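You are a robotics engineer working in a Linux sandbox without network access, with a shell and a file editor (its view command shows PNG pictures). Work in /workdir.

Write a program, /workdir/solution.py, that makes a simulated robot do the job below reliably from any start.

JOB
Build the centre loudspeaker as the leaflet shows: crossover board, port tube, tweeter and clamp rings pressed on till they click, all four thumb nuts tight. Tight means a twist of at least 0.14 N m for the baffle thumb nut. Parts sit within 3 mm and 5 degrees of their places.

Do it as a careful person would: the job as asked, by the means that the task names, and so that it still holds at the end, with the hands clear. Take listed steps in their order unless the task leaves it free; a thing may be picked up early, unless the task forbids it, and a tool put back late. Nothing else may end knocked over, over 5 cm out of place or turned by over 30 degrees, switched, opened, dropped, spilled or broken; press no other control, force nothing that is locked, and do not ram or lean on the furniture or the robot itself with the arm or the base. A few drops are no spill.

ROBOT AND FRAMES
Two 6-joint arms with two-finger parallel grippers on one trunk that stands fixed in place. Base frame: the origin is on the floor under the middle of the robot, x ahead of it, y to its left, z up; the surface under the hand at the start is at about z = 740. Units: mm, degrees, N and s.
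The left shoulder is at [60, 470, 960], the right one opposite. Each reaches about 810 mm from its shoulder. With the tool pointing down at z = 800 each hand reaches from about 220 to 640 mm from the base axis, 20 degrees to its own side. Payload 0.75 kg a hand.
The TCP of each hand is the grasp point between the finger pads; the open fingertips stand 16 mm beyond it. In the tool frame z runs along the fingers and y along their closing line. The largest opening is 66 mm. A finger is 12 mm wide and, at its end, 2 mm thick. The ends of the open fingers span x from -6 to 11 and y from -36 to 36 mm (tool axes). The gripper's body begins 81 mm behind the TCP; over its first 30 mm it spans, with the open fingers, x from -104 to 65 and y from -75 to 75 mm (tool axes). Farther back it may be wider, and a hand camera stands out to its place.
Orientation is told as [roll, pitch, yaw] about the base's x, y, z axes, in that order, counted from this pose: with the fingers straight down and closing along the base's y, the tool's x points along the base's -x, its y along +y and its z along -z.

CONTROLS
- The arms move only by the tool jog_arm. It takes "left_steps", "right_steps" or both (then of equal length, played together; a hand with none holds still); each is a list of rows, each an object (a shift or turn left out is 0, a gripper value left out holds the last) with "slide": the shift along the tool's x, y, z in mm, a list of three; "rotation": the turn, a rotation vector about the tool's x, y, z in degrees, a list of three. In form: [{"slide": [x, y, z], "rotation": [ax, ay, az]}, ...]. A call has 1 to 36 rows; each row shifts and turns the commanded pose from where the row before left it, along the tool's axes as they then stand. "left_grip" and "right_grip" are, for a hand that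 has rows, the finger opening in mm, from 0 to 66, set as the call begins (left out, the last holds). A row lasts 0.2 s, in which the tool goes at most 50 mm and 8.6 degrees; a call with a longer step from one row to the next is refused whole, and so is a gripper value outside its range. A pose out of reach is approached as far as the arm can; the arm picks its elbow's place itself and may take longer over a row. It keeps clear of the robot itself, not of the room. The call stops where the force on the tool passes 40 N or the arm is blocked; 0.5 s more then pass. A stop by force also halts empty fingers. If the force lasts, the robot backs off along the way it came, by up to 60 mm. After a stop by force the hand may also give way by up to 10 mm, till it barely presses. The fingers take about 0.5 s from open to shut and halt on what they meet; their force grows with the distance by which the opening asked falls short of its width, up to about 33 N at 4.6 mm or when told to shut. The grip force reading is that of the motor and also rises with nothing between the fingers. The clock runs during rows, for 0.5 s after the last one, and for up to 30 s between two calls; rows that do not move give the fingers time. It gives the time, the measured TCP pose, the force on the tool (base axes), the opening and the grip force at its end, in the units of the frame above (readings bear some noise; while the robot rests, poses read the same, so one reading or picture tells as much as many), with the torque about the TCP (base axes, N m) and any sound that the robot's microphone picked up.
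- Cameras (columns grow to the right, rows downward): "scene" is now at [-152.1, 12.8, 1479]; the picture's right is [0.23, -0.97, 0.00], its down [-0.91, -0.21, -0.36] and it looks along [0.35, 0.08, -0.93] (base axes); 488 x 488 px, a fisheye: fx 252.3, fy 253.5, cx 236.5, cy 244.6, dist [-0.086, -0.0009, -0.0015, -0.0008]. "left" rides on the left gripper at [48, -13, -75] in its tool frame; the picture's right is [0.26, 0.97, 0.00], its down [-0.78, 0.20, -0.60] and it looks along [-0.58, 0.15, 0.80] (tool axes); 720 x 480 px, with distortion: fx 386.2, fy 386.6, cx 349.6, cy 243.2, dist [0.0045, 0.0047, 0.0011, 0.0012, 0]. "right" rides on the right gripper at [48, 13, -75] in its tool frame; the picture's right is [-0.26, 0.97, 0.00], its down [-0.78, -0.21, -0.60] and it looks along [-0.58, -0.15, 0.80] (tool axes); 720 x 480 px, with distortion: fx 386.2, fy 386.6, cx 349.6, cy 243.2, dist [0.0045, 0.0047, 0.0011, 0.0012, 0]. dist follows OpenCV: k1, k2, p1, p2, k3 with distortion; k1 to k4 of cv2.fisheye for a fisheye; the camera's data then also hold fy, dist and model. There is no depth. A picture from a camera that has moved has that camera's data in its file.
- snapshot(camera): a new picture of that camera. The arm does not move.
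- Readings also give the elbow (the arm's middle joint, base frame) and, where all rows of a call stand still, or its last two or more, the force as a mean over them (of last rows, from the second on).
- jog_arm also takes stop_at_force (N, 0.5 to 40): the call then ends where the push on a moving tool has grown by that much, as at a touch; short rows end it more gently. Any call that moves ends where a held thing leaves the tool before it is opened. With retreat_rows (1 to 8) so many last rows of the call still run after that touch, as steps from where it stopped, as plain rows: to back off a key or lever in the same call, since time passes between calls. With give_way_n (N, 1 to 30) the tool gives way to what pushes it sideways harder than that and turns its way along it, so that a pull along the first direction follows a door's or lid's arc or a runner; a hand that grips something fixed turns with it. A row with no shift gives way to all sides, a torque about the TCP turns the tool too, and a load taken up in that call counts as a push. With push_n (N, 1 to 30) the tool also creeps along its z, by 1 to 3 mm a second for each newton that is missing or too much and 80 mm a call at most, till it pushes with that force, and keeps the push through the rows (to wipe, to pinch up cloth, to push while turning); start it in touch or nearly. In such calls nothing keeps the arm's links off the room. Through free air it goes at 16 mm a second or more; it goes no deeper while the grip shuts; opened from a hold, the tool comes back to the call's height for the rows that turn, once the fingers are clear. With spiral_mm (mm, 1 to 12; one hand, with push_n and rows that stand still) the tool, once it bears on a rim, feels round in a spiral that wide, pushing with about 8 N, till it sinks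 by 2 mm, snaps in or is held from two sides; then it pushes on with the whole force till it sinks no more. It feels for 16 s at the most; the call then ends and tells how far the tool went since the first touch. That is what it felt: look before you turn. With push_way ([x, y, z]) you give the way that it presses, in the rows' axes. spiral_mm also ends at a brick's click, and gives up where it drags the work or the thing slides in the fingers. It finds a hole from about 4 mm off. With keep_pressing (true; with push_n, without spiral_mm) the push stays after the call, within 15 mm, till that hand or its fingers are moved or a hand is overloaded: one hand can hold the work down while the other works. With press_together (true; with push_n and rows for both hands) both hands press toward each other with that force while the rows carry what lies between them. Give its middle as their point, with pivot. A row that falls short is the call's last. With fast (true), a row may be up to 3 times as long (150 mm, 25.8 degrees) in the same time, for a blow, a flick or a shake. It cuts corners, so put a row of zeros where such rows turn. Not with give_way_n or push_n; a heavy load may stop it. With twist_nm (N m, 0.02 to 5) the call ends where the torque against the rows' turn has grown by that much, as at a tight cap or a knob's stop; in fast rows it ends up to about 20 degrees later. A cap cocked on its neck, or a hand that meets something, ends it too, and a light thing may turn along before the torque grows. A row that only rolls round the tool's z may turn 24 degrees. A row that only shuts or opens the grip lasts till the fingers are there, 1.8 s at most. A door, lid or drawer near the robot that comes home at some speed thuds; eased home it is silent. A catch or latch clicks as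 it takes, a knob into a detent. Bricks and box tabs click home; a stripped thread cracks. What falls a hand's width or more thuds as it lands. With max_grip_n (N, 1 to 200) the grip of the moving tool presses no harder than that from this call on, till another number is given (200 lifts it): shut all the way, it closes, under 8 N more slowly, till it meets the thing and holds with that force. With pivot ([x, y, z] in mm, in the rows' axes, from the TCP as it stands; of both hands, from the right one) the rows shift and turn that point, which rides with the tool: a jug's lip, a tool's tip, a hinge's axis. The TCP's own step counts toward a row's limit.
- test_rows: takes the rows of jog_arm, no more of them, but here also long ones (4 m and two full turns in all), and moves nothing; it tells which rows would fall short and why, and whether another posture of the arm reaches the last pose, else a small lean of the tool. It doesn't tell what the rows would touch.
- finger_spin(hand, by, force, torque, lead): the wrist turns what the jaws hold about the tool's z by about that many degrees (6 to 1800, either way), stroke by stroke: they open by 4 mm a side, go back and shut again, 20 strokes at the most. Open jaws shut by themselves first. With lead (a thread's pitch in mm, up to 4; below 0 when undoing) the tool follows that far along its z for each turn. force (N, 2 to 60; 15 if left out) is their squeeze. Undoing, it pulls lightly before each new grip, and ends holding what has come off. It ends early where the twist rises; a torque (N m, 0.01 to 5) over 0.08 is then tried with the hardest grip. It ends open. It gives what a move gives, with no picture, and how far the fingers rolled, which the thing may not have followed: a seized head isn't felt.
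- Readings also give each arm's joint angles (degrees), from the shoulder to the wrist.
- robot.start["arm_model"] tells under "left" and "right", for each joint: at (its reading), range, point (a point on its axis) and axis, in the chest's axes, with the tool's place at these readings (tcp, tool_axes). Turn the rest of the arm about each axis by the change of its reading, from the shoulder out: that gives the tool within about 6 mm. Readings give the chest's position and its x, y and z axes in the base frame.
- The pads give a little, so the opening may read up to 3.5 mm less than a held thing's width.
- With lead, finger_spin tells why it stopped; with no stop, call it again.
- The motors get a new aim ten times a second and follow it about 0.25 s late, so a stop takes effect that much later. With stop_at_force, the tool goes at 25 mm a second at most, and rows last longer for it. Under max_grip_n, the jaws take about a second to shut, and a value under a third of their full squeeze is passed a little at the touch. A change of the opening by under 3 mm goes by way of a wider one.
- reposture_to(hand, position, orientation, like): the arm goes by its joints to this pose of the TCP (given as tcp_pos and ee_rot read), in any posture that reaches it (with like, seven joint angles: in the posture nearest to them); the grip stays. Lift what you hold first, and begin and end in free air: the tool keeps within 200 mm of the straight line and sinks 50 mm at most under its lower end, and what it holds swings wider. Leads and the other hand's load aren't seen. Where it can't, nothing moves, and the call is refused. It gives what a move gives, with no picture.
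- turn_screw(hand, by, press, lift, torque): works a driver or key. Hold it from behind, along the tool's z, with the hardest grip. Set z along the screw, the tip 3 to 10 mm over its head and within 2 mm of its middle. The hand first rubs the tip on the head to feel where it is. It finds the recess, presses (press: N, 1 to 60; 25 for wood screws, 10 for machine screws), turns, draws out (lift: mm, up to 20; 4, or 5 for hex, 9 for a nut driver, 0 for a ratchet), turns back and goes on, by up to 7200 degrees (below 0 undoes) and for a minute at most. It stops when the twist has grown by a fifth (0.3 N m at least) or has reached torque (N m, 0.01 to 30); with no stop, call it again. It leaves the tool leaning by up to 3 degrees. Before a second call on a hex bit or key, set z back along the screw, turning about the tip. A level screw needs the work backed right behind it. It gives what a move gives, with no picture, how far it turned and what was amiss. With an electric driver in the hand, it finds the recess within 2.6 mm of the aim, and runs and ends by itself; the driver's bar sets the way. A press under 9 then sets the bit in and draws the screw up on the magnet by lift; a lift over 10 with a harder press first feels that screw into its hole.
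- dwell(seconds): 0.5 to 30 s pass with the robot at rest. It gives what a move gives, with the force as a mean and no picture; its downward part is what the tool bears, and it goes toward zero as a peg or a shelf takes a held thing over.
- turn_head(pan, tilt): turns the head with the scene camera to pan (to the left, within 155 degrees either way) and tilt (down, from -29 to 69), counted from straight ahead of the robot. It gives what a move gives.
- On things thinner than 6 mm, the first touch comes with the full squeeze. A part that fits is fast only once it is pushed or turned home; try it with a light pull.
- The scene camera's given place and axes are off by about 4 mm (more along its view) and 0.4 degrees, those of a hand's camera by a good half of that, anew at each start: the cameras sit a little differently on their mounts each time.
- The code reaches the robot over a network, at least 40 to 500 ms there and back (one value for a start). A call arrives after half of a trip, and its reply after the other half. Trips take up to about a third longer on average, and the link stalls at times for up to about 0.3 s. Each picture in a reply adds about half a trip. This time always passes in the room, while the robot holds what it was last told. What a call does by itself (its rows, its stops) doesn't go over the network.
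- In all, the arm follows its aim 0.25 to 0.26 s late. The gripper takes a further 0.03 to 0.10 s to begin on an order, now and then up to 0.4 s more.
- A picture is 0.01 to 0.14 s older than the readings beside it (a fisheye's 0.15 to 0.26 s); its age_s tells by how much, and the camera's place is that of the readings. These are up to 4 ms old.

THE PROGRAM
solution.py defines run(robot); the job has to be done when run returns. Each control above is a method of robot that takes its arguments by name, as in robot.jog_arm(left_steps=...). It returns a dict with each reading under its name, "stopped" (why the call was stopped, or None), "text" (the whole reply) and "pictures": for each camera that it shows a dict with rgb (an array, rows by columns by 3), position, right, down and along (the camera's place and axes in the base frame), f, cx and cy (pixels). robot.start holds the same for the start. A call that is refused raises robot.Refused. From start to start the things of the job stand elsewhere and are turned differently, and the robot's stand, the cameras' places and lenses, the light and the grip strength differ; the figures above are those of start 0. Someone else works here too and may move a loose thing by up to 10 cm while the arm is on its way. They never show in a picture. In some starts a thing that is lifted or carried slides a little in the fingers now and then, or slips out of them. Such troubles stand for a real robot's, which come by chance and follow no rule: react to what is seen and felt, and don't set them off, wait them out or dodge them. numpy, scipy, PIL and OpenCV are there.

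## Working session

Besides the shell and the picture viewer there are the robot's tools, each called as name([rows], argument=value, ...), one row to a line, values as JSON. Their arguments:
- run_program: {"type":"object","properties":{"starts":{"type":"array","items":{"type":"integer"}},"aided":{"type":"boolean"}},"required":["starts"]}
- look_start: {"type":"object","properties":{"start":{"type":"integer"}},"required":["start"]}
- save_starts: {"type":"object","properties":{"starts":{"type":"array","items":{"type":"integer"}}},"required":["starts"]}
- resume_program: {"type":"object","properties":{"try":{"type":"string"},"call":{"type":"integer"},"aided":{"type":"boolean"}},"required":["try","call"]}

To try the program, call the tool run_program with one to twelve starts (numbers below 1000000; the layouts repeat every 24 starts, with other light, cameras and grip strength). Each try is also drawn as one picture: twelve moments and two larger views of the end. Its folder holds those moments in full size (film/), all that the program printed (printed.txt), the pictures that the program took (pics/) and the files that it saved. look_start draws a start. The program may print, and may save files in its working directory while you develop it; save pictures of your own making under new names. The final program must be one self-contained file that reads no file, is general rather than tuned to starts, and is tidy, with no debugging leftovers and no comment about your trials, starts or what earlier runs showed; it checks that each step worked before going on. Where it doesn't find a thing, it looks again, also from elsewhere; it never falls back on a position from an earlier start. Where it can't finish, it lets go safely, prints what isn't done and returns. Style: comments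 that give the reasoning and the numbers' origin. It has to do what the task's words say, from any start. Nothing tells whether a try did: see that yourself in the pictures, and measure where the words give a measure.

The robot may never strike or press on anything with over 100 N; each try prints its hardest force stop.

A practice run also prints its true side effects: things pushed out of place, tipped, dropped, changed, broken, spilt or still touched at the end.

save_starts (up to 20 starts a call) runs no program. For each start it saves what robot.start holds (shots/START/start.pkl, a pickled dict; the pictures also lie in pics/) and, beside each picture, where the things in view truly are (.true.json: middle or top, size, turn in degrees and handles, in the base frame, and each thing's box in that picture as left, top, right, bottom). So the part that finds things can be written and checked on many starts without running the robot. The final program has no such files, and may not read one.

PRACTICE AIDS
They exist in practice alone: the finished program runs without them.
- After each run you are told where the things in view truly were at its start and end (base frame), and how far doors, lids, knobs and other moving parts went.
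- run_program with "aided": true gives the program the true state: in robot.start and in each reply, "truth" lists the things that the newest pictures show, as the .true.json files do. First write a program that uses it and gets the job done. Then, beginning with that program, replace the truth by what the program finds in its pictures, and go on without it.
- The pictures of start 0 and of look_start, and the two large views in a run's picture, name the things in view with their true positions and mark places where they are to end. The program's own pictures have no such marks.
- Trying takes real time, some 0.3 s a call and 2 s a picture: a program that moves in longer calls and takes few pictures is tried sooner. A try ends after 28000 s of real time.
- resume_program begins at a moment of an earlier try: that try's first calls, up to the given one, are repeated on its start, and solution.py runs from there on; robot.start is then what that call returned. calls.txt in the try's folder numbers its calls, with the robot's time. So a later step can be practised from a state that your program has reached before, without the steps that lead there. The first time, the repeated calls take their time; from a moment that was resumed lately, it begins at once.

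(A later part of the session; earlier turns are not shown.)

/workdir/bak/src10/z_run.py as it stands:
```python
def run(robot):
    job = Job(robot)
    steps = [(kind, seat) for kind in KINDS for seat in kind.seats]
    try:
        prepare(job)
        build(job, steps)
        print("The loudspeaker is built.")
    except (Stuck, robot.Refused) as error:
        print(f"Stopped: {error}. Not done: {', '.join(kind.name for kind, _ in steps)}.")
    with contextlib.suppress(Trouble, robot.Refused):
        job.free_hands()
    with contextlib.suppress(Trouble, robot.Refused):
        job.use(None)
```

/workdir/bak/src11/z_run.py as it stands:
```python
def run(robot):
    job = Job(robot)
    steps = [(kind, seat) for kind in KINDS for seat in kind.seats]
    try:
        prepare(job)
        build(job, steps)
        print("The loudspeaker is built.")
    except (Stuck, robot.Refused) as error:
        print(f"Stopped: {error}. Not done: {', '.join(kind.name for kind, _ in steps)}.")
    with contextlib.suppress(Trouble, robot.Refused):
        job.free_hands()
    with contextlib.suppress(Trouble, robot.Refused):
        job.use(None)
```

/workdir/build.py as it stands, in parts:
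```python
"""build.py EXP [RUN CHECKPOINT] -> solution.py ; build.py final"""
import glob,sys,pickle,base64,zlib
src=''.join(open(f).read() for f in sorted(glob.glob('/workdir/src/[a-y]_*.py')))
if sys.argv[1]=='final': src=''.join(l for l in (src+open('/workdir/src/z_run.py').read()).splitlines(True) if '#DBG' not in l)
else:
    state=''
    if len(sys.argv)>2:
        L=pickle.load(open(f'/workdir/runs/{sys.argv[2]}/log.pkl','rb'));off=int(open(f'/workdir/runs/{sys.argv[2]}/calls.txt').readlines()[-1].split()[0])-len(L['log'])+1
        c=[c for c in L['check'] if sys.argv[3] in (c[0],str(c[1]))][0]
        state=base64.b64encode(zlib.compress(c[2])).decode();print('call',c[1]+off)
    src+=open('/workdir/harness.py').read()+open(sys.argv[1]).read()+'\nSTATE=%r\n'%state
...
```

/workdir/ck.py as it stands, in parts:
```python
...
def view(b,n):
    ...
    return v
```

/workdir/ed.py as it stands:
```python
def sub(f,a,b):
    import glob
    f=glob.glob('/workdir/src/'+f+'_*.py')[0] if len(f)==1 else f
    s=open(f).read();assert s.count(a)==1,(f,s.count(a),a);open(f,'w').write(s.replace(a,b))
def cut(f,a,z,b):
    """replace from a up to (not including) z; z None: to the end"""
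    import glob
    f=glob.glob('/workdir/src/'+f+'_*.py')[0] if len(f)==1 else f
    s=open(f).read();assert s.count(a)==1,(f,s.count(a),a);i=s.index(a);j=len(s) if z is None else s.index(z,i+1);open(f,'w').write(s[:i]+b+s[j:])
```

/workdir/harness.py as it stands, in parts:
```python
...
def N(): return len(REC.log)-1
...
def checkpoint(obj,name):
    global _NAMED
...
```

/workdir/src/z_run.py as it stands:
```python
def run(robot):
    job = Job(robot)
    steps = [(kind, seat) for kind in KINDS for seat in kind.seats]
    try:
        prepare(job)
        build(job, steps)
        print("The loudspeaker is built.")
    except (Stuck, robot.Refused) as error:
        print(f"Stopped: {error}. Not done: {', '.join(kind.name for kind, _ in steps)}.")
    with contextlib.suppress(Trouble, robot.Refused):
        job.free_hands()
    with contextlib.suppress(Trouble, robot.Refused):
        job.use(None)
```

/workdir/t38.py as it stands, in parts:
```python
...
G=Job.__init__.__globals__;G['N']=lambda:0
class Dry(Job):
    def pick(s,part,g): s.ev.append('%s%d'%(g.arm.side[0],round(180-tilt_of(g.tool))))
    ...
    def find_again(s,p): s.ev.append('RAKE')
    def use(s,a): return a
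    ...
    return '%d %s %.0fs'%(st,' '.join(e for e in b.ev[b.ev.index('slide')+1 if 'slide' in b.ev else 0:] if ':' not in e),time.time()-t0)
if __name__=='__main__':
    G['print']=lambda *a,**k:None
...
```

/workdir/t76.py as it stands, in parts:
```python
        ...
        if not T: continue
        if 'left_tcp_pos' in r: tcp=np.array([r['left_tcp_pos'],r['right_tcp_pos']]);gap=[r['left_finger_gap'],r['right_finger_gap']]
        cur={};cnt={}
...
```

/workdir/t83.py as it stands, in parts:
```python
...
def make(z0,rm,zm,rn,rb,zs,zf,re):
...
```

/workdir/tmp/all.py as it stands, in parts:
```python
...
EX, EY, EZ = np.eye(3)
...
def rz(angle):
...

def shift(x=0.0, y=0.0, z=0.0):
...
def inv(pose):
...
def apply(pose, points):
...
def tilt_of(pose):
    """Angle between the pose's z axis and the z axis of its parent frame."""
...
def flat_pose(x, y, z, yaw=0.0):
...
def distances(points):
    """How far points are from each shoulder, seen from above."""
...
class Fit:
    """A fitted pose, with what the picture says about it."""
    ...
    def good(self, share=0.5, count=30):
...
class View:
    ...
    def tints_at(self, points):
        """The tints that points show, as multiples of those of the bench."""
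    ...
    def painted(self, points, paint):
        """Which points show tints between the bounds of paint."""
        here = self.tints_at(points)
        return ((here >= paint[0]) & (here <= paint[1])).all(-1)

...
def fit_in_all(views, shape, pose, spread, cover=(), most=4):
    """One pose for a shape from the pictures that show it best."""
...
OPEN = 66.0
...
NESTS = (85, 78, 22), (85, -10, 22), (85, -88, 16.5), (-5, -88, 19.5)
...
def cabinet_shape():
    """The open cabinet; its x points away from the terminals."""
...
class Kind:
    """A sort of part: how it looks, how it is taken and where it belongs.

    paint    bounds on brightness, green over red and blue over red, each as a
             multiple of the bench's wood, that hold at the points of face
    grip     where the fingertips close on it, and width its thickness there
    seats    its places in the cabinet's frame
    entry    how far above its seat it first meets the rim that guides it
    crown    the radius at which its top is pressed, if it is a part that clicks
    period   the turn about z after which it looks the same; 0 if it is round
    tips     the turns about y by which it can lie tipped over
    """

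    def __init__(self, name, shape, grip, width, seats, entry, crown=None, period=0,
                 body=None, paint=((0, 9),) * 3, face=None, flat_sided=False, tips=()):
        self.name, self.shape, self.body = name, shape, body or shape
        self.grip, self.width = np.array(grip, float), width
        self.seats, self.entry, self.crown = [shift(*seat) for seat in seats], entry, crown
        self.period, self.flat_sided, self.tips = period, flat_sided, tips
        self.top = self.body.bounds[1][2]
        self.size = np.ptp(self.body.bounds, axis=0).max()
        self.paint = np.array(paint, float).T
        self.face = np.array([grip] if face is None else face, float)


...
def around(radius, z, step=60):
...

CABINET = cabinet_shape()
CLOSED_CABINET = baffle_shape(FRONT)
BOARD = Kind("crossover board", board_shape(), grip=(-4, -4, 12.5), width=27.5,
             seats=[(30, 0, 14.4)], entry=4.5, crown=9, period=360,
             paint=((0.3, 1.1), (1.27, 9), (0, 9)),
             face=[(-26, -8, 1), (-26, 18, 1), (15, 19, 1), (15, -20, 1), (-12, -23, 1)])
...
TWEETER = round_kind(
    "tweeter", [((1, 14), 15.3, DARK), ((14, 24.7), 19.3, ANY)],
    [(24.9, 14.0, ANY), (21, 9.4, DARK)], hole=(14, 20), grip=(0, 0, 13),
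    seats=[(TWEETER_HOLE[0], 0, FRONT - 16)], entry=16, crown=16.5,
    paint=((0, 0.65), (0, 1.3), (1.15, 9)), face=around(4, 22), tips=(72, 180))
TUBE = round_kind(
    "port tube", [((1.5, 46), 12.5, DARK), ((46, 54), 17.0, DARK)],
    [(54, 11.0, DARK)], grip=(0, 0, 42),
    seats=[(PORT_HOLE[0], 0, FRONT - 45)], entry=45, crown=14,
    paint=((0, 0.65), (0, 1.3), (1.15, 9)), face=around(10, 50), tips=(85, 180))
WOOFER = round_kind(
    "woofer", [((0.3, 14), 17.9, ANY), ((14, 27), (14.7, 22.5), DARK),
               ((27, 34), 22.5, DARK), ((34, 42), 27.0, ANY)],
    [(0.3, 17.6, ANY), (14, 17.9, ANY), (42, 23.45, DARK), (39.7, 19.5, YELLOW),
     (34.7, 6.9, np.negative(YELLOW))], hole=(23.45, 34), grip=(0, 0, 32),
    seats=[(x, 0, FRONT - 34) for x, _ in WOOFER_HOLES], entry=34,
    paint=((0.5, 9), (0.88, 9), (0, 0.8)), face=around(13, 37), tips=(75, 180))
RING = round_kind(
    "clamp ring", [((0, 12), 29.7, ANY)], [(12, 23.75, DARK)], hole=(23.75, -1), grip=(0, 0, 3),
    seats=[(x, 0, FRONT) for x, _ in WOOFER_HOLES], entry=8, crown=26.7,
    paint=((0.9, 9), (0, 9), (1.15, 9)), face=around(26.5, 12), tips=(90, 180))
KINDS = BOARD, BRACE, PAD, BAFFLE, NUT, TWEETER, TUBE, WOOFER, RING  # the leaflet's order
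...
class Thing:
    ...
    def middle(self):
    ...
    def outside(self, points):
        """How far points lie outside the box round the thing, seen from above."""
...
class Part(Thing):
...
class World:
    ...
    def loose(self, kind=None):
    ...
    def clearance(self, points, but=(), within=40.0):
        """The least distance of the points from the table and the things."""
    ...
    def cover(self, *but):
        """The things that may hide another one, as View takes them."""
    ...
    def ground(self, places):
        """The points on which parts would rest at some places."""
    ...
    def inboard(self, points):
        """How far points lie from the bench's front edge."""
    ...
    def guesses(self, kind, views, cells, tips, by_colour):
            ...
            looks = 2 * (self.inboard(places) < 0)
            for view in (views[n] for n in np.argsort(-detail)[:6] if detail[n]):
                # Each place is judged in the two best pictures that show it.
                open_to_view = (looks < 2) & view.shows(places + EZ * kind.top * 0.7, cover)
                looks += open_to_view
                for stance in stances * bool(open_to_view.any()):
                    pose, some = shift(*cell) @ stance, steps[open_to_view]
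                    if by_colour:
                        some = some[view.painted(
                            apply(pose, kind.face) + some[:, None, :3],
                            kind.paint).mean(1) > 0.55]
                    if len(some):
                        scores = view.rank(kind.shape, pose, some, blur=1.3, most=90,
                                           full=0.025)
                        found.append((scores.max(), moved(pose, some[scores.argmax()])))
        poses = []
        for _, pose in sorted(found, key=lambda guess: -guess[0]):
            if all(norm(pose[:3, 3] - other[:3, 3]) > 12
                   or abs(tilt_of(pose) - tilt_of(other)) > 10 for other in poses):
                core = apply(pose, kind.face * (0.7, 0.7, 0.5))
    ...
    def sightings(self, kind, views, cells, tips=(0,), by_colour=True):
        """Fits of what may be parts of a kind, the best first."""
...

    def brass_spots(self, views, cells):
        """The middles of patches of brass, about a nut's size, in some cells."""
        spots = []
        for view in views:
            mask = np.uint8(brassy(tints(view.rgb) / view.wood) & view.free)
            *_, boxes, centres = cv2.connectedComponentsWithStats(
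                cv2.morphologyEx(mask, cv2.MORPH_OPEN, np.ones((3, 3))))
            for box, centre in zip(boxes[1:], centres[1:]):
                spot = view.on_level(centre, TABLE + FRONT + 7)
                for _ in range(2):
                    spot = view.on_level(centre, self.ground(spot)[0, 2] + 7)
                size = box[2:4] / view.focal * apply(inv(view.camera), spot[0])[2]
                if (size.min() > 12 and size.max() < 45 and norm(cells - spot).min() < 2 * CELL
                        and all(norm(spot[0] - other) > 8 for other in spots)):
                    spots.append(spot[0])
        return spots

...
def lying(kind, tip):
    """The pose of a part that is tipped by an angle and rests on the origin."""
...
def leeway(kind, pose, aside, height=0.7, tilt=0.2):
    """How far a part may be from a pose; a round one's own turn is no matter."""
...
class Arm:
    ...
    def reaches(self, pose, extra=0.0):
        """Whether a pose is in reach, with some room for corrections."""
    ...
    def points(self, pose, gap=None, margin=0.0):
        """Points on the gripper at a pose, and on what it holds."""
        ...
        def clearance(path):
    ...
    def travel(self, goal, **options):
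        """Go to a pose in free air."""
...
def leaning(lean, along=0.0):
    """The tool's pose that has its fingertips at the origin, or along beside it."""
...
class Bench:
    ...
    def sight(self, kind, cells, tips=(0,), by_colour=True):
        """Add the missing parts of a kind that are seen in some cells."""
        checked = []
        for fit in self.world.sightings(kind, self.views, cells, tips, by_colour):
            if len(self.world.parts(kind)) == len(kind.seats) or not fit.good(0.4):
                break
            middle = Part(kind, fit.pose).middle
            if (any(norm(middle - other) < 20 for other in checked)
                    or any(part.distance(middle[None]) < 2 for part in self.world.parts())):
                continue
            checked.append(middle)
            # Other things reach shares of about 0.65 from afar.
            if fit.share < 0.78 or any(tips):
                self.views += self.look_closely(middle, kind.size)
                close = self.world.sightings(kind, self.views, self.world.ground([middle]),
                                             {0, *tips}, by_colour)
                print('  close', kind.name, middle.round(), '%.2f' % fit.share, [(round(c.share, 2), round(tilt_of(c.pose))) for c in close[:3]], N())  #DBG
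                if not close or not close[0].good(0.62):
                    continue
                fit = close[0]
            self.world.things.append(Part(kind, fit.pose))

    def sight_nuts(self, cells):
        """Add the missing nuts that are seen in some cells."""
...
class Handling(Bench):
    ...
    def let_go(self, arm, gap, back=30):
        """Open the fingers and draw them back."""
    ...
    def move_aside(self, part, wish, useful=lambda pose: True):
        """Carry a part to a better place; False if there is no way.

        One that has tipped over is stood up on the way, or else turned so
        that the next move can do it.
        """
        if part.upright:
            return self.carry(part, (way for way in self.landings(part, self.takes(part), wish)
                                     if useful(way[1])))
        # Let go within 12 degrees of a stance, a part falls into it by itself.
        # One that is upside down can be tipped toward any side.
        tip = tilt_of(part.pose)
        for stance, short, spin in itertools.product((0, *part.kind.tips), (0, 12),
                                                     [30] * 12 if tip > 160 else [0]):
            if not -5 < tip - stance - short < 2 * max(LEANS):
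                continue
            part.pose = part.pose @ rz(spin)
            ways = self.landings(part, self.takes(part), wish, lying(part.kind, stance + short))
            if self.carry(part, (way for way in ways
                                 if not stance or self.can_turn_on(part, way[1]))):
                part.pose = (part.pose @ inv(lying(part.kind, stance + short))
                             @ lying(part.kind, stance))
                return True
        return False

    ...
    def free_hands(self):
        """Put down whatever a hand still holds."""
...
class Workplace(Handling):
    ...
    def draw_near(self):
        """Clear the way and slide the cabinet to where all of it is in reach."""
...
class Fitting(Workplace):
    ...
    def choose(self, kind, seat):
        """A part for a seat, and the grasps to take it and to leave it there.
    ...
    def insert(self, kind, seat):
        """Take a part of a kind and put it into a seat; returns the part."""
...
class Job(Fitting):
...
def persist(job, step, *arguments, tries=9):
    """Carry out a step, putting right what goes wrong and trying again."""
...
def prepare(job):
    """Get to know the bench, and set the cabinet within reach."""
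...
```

View /workdir/tmp/m.png

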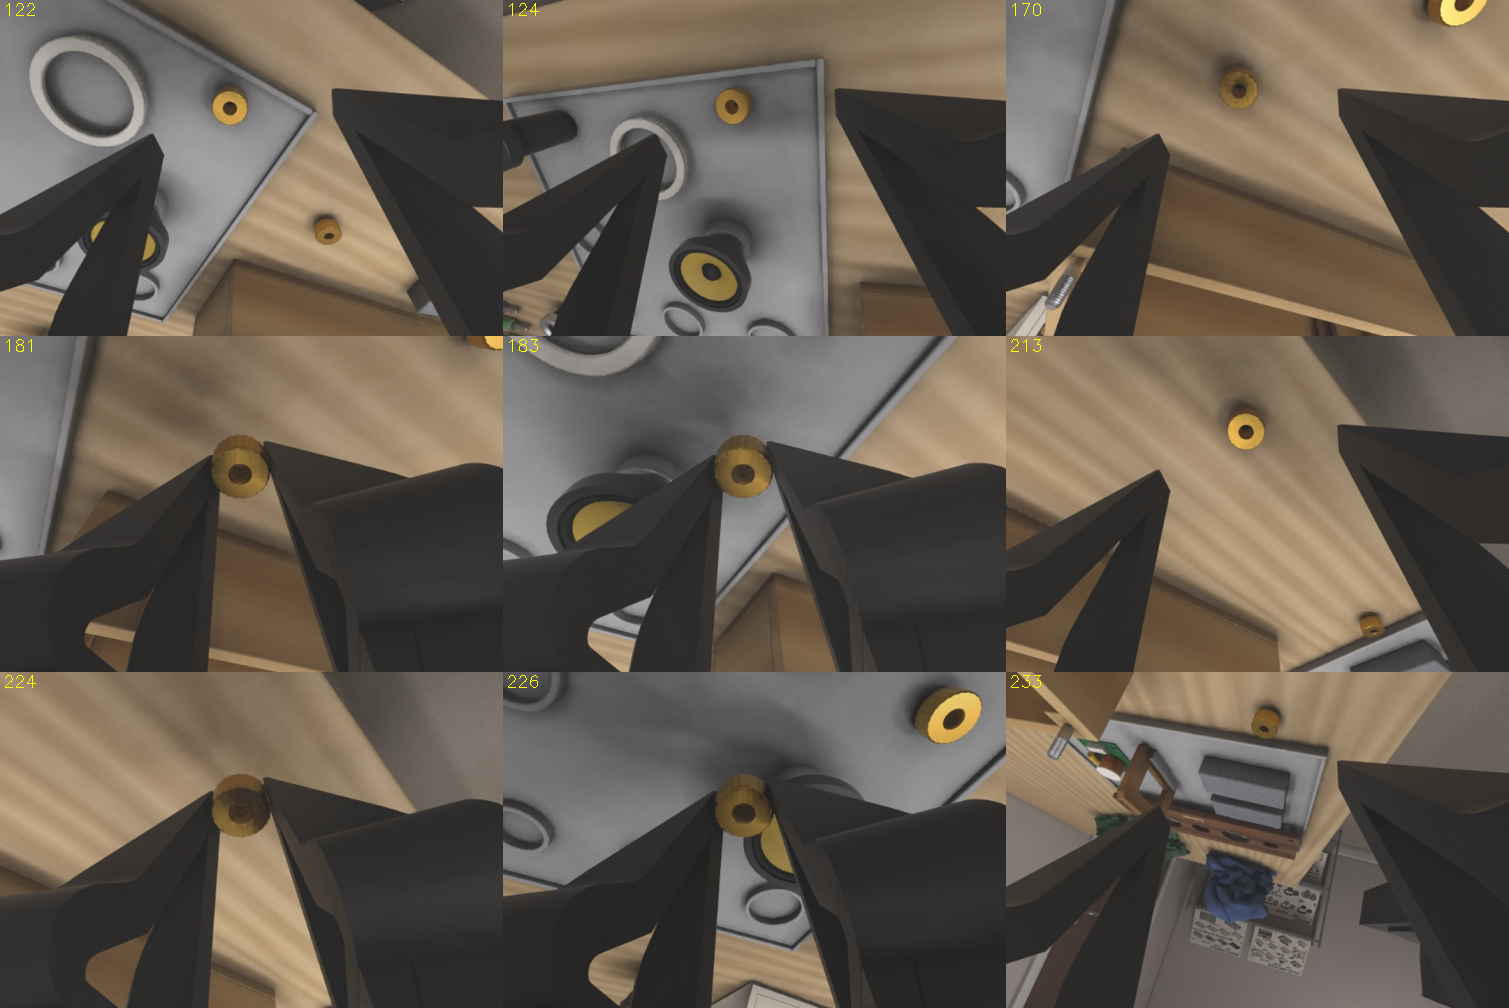

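```bash
cd /workdir && for r in 036_start115 036_start117 028_start60; do echo "## $r"; grep -B9 -A14 "woofer slipped" runs/$r/out.txt | cut -c1-220; done
```

```text
## 036_start115
  seen 1.00 218 [ 0.4 -0.2 -0.  -0.   0.1  0. ] 1188
  TRUE woofer [([-45.0, 0.6, 71.0], [50.0, 92.0], 0, 140)]
== checkpoint woofer1 call 1188 real 2276
STEP woofer 1188
  watch 0.83 240 [ 0.1 -0.1 -0.   0. ] 1190
  watch 0.83 258 [-0.5 -0.   0.2 -0. ] 1193
  pick woofer left lean 30 gap 66.0 miss [0.1 0.1 0.5] 1197
  hold 0.12 0.84 243 gap 52.7 [ 1.9  0.2  0.8 -0.2  0.2 -0.2] 1200
  [1201] jog_arm stopped=stopped in row 7 (left hand): the held thing left the tool; the commanded pose is now the measured one heard=None
Trying again: the woofer slipped out of the fingers.
  at 1201
  watch 0.86 254 [-0.  -0.   0.1 -0. ] 1211
  watch 0.84 254 [-0.  -0.   0.1 -0. ] 1214
  pick woofer left lean 30 gap 66.0 miss [-0.2  0.4  0. ] 1218
  hold 0.12 0.84 243 gap 52.4 [ 2.   0.2  0.7 -0.2  0.2 -0.2] 1221
  hold 0.84 0.84 242 gap 52.4 [-0.1  0.1 -0.1 -0.2 -0.1 -0.2] 1224
  cab 0.92 86 [ 0.2  0.4 -0.3 -0. ]
  hold 0.84 0.84 242 gap 52.4  1226
  cab 0.91 85 [-0.1  0.3  0.   0. ]
  over 2.5 [ 0.3 -1.1 36.4 -0.2 -0.2 -0.1]
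  lower 27 [ 1.5  0.8 27.   0.1 -0.3 -0.1] [ 4. -3.  4.] 1232
  lower 21 [ 0.6  0.8 20.9  0.2 -0.2 -0.2] [ 3. -2.  3.] 1233
  lower 3.5 [ 1.   0.   4.   0.1 -0.2 -0.2] [ 3. -1.  6.] 1234
  cab 0.88 92 [-0.  -0.2 -0.3 -0. ]
## 036_start117
  cab 0.99 86 [-0.1 -0.1  0.1 -0. ]
  seen 1.00 75 [ 0.1 -0.2  0.3 -0.   0.  -0. ] 1064
  TRUE tube [([-103.2, 1.9, 66.0], [39.0, 93.0], 0, 62)]
== checkpoint tube1 call 1064 real 2117
STEP woofer 1064
  watch 0.84 256 [-1.1 -0.   0.1 -0. ] 1066
  watch 0.82 243 [0.1 0.2 0.  0. ] 1069
  pick woofer left lean 10 gap 66.0 miss [-0.5  1.3 -2.4] 1073
  [1075] jog_arm stopped=stopped in row 6 (left hand): the held thing left the tool; the commanded pose is now the measured one heard=None
Trying again: the woofer slipped out of the fingers.
  at 1075
  close woofer [309. -64. 761.] 0.74 [(0.81, 0)] 1090
  watch 0.81 252 [-0.4 -0.5 -0.9  0. ] 1093
  watch 0.84 250 [-0.1  0.  -0.1  0. ] 1096
  pick woofer left lean 10 gap 66.0 miss [-0.7  1.8 -1.2] 1100
  hold 0.76 0.77 213 gap 52.2 [-0.6 -0.   0.1  0.  -0.8  0. ] 1103
  hold 0.23 0.83 233 gap 52.2 [ 1.3 -0.1  5.7  0.1  2.9  0. ] 1105
  cab 0.95 123 [ 0.4 -0.5 -0.2  0.1]
  hold 0.80 0.80 223 gap 52.2  1107
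  cab 0.95 126 [-0.2  0.1  0.1  0. ]
  over 3 [-0.   0.3 37.   0.2 -0.1 -0.1]
  lower 27 [ 0.5  0.1 27.   0.2 -0.1 -0.1] [ 2. -2.  4.] 1111
  lower 21 [ 0.6  0.5 21.4  0.3 -0.1 -0. ] [ 2. -2.  5.] 1112
  lower 3.5 [ 0.5  0.2  3.1  0.3 -0.1 -0. ] [ 2. -2.  4.] 1113
## 028_start60
  touch [ 0.2 -0.4 -0.4] [-0.  1. 14.] 1191
  cab 0.88 219 [-0.1 -0.1  0.  -0. ]
  seen 1.00 75 [-0.1 -0.2  0.3 -0.1  0.1  0. ] 1194
  TRUE tube [([-104.0, -0.4, 66.0], [39.0, 93.0], 0, 32)]
== checkpoint tube1 call 1194 real 2284
STEP woofer 1194
  watch 0.87 259 [-0.5 -1.5  0.5 -0. ] 1196
  watch 0.83 253 [-0.4 -0.1 -0.3  0. ] 1199
  pick woofer left lean 0 gap 66.0 miss [ 0.8 -1.1  0.2] 1203
Trying again: the woofer slipped out of the fingers.
  at 1205
  close woofer [297. 331. 767.] 0.72 [(0.78, 0)] 1215
  watch 0.87 262 [ 0.1  0.4  0.  -0. ] 1217
  watch 0.83 255 [-0.1 -0.3 -0.  -0. ] 1220
  pick woofer left lean 0 gap 66.0 miss [ 0.2  0.6 -0.3] 1224
  hold 0.79 0.79 224 gap 52.8 [-0.2  0.5 -0.1 -0.5 -0.1  0. ] 1227
  hold 0.77 0.77 217 gap 52.6 [ 0.1 -0.   0.2  0.   0.  -0. ] 1229
  cab 0.86 133 [ 0.5 -0.3 -0.3  0. ]
  hold 0.76 0.76 215 gap 52.6  1231
  cab 0.88 157 [-0.4  0.3 -0.1  0. ]
  over 3 [ 0.  -0.2 36.5 -0.   0.  -0. ]
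  lower 27 [ 0.  -0.5 26.5 -0.1  0.1  0.1] [ 1. -4.  3.] 1235
  lower 21 [-0.2 -0.6 20.7 -0.1  0.1  0.1] [ 1. -3.  4.] 1236
  lower 3.5 [-0.4  0.5  4.3 -0.   0.1  0.1] [ 2. -2.  2.] 1237
```

```bash
cd /workdir && export OMP_NUM_THREADS=1 && cat > tmp/e.py <<'EOF'
import sys;sys.path.insert(0,'/workdir')
from ed import *
sub('f','''    grip     where the fingertips close on it''','''    flange   the paint of its widest drum, if its face may be turned away
    grip     where the fingertips close on it''')
sub('f','''                 body=None, paint=((0, 9),) * 3, face=None, flat_sided=False, tips=()):''','''                 body=None, paint=((0, 9),) * 3, face=None, flange=None, flat_sided=False,
                 tips=()):''')
sub('f','''        self.paint = np.array(paint, float).T
        self.face = np.array([grip] if face is None else face, float)
''','''        self.paint, self.flange = paint, flange
        self.face = np.array([grip] if face is None else face, float)

    def marks(self, pose):
        """Some points of it that show when it lies in a pose, and their paint."""
        if self.flange and tilt_of(pose) > 25:
            return apply(pose, around(self.width / 2 - 3, self.top - 7)), self.flange
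        return apply(pose, self.face), self.paint
''')
sub('f','''CABINET = cabinet_shape()
''','''BLACK = (0, 0.65), (0, 1.3), (1.15, 9)
CABINET = cabinet_shape()
''')
sub('f','paint=((0, 0.65), (0, 1.3), (1.15, 9)), face=around(4, 22), tips','paint=BLACK, face=around(4, 22), flange=BLACK, tips')
sub('f','paint=((0, 0.65), (0, 1.3), (1.15, 9)), face=around(10, 50)','paint=BLACK, face=around(10, 50)')
sub('f','face=around(13, 37), tips=(75, 180))','face=around(13, 37), flange=BLACK,\n    tips=(75, 180))')
sub('d','''        here = self.tints_at(points)
        return ((here >= paint[0]) & (here <= paint[1])).all(-1)''','''        here, (low, high) = self.tints_at(points), np.transpose(paint)
        return ((here >= low) & (here <= high)).all(-1)''')
sub('h','''                        some = some[view.painted(
                            apply(pose, kind.face) + some[:, None, :3],
                            kind.paint).mean(1) > 0.55]
''','''                        marks, paint = kind.marks(pose)
                        some = some[view.painted(marks + some[:, None, :3], paint).mean(1) > 0.55]
''')
sub('h','''    def brass_spots(self''','''    def settled(self, kind, views, fit):
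        """A fit, or a much better one in which the part lies aslant on a rim."""
        aslant = fit_in_all(views, kind.shape, fit.pose, leeway(kind, fit.pose, 3, 4, 7),
                            self.cover())
        return aslant if aslant.good(max(fit.share + 0.12, 0.72)) else fit

    def brass_spots(self''')
cut('k','''                close = self.world.sightings(''','''            self.world.things.append(Part(kind, fit.pose))''','''                close = self.world.sightings(kind, self.views, self.world.ground([middle]),
                                             {0, *tips}, by_colour)
                print('  close', kind.name, middle.round(), '%.2f' % fit.share, [(round(c.share, 2), round(tilt_of(c.pose))) for c in close[:3]], N())  #DBG
                fit = max((self.world.settled(kind, self.views, each) for each in close[:3]),
                          key=lambda each: each.share, default=Fit(fit.pose))
                print('  settled %.2f' % fit.share, round(tilt_of(fit.pose)), Part(kind, fit.pose).middle.round(1))  #DBG
                if not fit.good(0.62):
                    continue
''')
EOF
python3 tmp/e.py; grep -n "paint" src/[g-z]*; cat > expT.py <<'EOF'
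def truth_of(kind):
    return [(t['centre'],t.get('tilt')) for t in REC.truth if kind.name in t['name'] and 'centre' in t]
def topple(job,kind,rng,more,high):
    parts=sorted(job.world.loose(kind),key=lambda p:-tilt_of(p.pose)+distances(p.middle).min()/100)
    for part in parts:
        takes=[t for t in job.takes(part) if 180-tilt_of(t.tool)>more/2-8];rng.shuffle(takes)
        for take in takes:
            arm=take.arm;hold=inv(take.tool)@part.pose
            for _ in range(400):
                T=job.world.trays[int(arm.side=='left')]
                xy=apply(T.pose,(rng.uniform(-150,90),rng.uniform(-150,150),0)) if rng.random()<.5 or arm.side=='left' else apply(T.pose,np.r_[np.array(NESTS[rng.integers(4)][:2])+rng.normal(0,22,2),0])
                tool=flat_pose(*xy[:2],800,rng.uniform(0,360))@leaning(rng.uniform(-52,52));pose=tool@hold
                if abs(tilt_of(pose)-tilt_of(part.pose)-more)>12 or job.world.inboard(xy)<90 or distances(xy).min()>640: continue
                pts=apply(pose,part.shape.samples[:,:3]);up=shift(z=750+high-pts[:,2].min());tool=up@tool
                if arm.reaches(tool,-10) and job.world.clearance(arm.points(tool,OPEN),(part,))>6 and all(o.outside(xy)>55 for o in job.world.things if o is not part and o not in job.world.trays):
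                    job.pick(part,take);arm.travel(tool);print('DROP',kind.name,part.middle.round(),round(tilt_of(part.pose)),N());job.let_go(arm,OPEN,50)
                    job.find_again(part);print('FOUND',[(p.middle.round(1).tolist(),round(tilt_of(p.pose))) for p in job.world.loose(kind)],'TRUE',truth_of(kind),N())
                    return True
    print('no way to topple',kind.name)
def right(job,kind):
    others=sorted(job.world.loose(kind),key=lambda p:job.world.things.index(p))[:-1]
    for o in others: o.seat=np.eye(4)
    try:
        part,take,leave=job.choose(kind,kind.seats[0]);job.pick(part,take);print('HELD',kind.name,'TRUE',truth_of(kind),N());job.free_hands()
    finally:
        for o in others: o.seat=None
def body(robot):
    job=Job(robot);prepare(job)
    seed=int(abs(robot.start['left_tcp_pos'][0]*10+robot.start['right_tcp_pos'][1]*70));rng=np.random.default_rng(seed)
    menu=[(WOOFER,1),(WOOFER,2),(TWEETER,1),(TWEETER,2),(RING,1),(WOOFER,0),(TUBE,1),(BOARD,0),(TWEETER,0),(RING,0)]
    order=[menu[seed%2],menu[2+seed//2%2]]+[menu[n] for n in 4+rng.permutation(6)]
    for n,(kind,times) in enumerate(order):
        if _time.time()-_T0>1750: break
        print('TEST',kind.name,times,N())
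        try:
            for _ in range(times or 1): persist(job,topple,job,kind,rng,85 if times else 14,rng.uniform(12,30) if times else rng.uniform(60,120),tries=3)
            checkpoint(job,'t%d'%n)
            persist(job,right,job,kind,tries=5)
        except Stuck as e: print('FAILED',kind.name,e,N());break
    print('DONE');job.use(None)
EOF
python3 build.py expT.py && cat > t85.py <<'EOF'
"""dry: tipped parts at random places"""
from t38 import *
def go(a):
    st,name,tip=a;K=G[name];rng=np.random.default_rng(st)
    b=make(st,Dry);b.ev=[];b.world.cabinet=b.cabinet;t0=time.time()
    for a in b.arms: a.travel=a.glide=a.creep=lambda *x,**k:None
    b.draw_near();b.ev=[]
    b.world.things=[t for t in b.world.things if not isinstance(t,Part) or KINDS.index(t.kind)>KINDS.index(K)]
    while 1:
        xy=apply(b.world.trays[0].pose,(rng.uniform(-150,100),rng.uniform(-130,130),0))
        p=Part(K,shift(*b.world.ground([xy])[0])@rz(rng.uniform(0,360))@lying(K,tip))
        if b.world.clearance(apply(p.pose,K.body.samples[:,:3])+EZ)>0: break
    b.world.things.append(p)
    b.fetch=lambda p:False
    try: b.choose(K,K.seats[0])
    except Stuck as e: b.ev.append('!!!')
    return '%d %s %d d%d %s %.0fs'%(st,name,tip,distances(xy).min(),' '.join(b.ev),time.time()-t0)
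if __name__=='__main__':
    G['print']=lambda *a,**k:None
    from multiprocessing import Pool
    for l in Pool(2).imap(go,[(st,n,t) for n in sys.argv[2:] for t in G[n].tips for st in range(int(sys.argv[1]))]): builtins.print(l,flush=True)
EOF
timeout 280 python3 t85.py 8 WOOFER TWEETER RING
```

```text
src/h_world.py:156:                        marks, paint = kind.marks(pose)
src/h_world.py:157:                        some = some[view.painted(marks + some[:, None, :3], paint).mean(1) > 0.55]
0 WOOFER 75 d573 [woofer r30 75>0] [woofer l38] 5s
1 WOOFER 75 d458 [woofer r30 75>0] 5s
2 WOOFER 75 d349 [woofer r30 75>0] 6s
3 WOOFER 75 d325 [woofer r30 75>0] 4s
4 WOOFER 75 d429 [woofer l38 75>0] 5s
5 WOOFER 75 d510 [woofer r30 75>0] 4s
6 WOOFER 75 d444 [woofer r44 75>0] 5s
7 WOOFER 75 d600 [woofer r30 75>0] 7s
0 WOOFER 180 d573 [woofer r44 179>87] [woofer l38 75>0] 5s
1 WOOFER 180 d458 [woofer r50 180>87] [woofer l50 75>0] 6s
2 WOOFER 180 d349 [woofer r44 180>87] [woofer l44 75>0] 7s
3 WOOFER 180 d411 [woofer r44 179>87] [woofer l30 75>0] 7s
4 WOOFER 180 d479 [woofer r44 180>87] [woofer l50 75>0] 6s
5 WOOFER 180 d496 [woofer r44 180>87] [woofer l50 75>0] 6s
6 WOOFER 180 d444 [woofer r44 180>87] [woofer l30 75>0] 5s
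7 WOOFER 180 d421 [woofer r44 180>87] [woofer l38 75>0] 8s
0 TWEETER 72 d547 [tweeter r44 72>0] [tweeter r0] 6s
1 TWEETER 72 d529 [tweeter r38 72>0] 5s
2 TWEETER 72 d349 [tweeter r30 72>0] 6s
3 TWEETER 72 d325 [tweeter r30 72>0] 5s
4 TWEETER 72 d562 [tweeter l50 72>0] 5s
5 TWEETER 72 d555 [tweeter r30 72>0] 5s
6 TWEETER 72 d473 [tube r0] [tweeter r44 72>0] 6s
7 TWEETER 72 d600 [tweeter l30 72>72] [tweeter l10 72>12] 9s
0 TWEETER 180 d515 [tweeter r20 179>180] [tweeter r0 180>180] [tweeter r0 180>180] [tweeter r0 180>180] [tweeter r0 180>180] [tweeter r0 180>180] [tweeter r0 180>180] [tweeter r0 180>180] [tweeter r0 180>180] !!! 74s
1 TWEETER 180 d458 [tweeter r50 180>84] [tweeter l38 72>0] 7s
2 TWEETER 180 d349 [tweeter r50 180>84] [tweeter r30 72>0] 7s
3 TWEETER 180 d419 [tweeter r44 180>84] [tweeter l38 72>0] 6s
4 TWEETER 180 d444 [tweeter r50 180>84] [tweeter l38 72>0] 7s
5 TWEETER 180 d496 [tweeter r50 180>84] [tweeter l44 72>0] 6s
6 TWEETER 180 d473 [tweeter r50 180>84] [tweeter l44 72>0] 7s
7 TWEETER 180 d421 [tweeter r44 180>84] [tweeter l30 72>0] 8s
0 RING 90 d573 [ring r50 90>0] [ring r44] 7s
1 RING 90 d510 [ring r20 90>90] [ring l30 90>12] 7s
2 RING 90 d349 [ring r50 90>0] 6s
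3 RING 90 d325 [ring r30 90>12] 5s
4 RING 90 d494 [ring r50 90>0] 6s
5 RING 90 d555 [ring r50 90>0] 5s
6 RING 90 d444 [ring r50 90>0] 5s
7 RING 90 d600 [ring l30 90>90] [ring l50 90>0] 9s
0 RING 180 d573 [ring r38 179>90] [ring l44 90>0] 6s
1 RING 180 d458 [ring r38 180>90] [ring l50 90>0] 6s
2 RING 180 d349 [ring r44 180>90] [ring l50 90>0] 7s
3 RING 180 d419 [ring r38 180>90] [ring l50 90>0] 6s
4 RING 180 d521 [ring r38 180>90] [ring l30 90>12] 9s
5 RING 180 d485 [ring r44 180>90] [ring l50 90>0] 6s
6 RING 180 d473 [ring r38 180>90] [ring l38 90>12] 7s
7 RING 180 d421 [ring r44 180>90] [ring l20 90>90] [ring l50 90>0] 10s
```

```bash
cd /workdir && export OMP_NUM_THREADS=1 && cat > tmp/e.py <<'EOF'
import sys;sys.path.insert(0,'/workdir')
from ed import *
sub('l','''        # One that is upside down can be tipped toward any side.
        tip = tilt_of(part.pose)
        for stance, short, spin in itertools.product((0, *part.kind.tips), (0, 12),
                                                     [30] * 12 if tip > 160 else [0]):
''','''        # One that is upside down can be tipped toward any side, and falls
        # from its wide end onto that side from twice as far.
        tip = tilt_of(part.pose)
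        shorts, spins = ((0, 12, 24), [30] * 12) if tip > 160 else ((0, 12), [0])
        for stance, short, spin in itertools.product((0, *part.kind.tips), shorts, spins):
''')
EOF
python3 tmp/e.py; timeout 100 python3 t85.py 2 TWEETER; python3 build.py expT.py
```

```text
0 TWEETER 72 d547 [tweeter r44 72>0] [tweeter r0] 6s
1 TWEETER 72 d529 [tweeter r38 72>0] 5s
0 TWEETER 180 d515 [tweeter r20 179>180] [tweeter r38 180>96] [tweeter l38 72>0] 16s
1 TWEETER 180 d458 [tweeter r50 180>84] [tweeter l38 72>0] 7s
```

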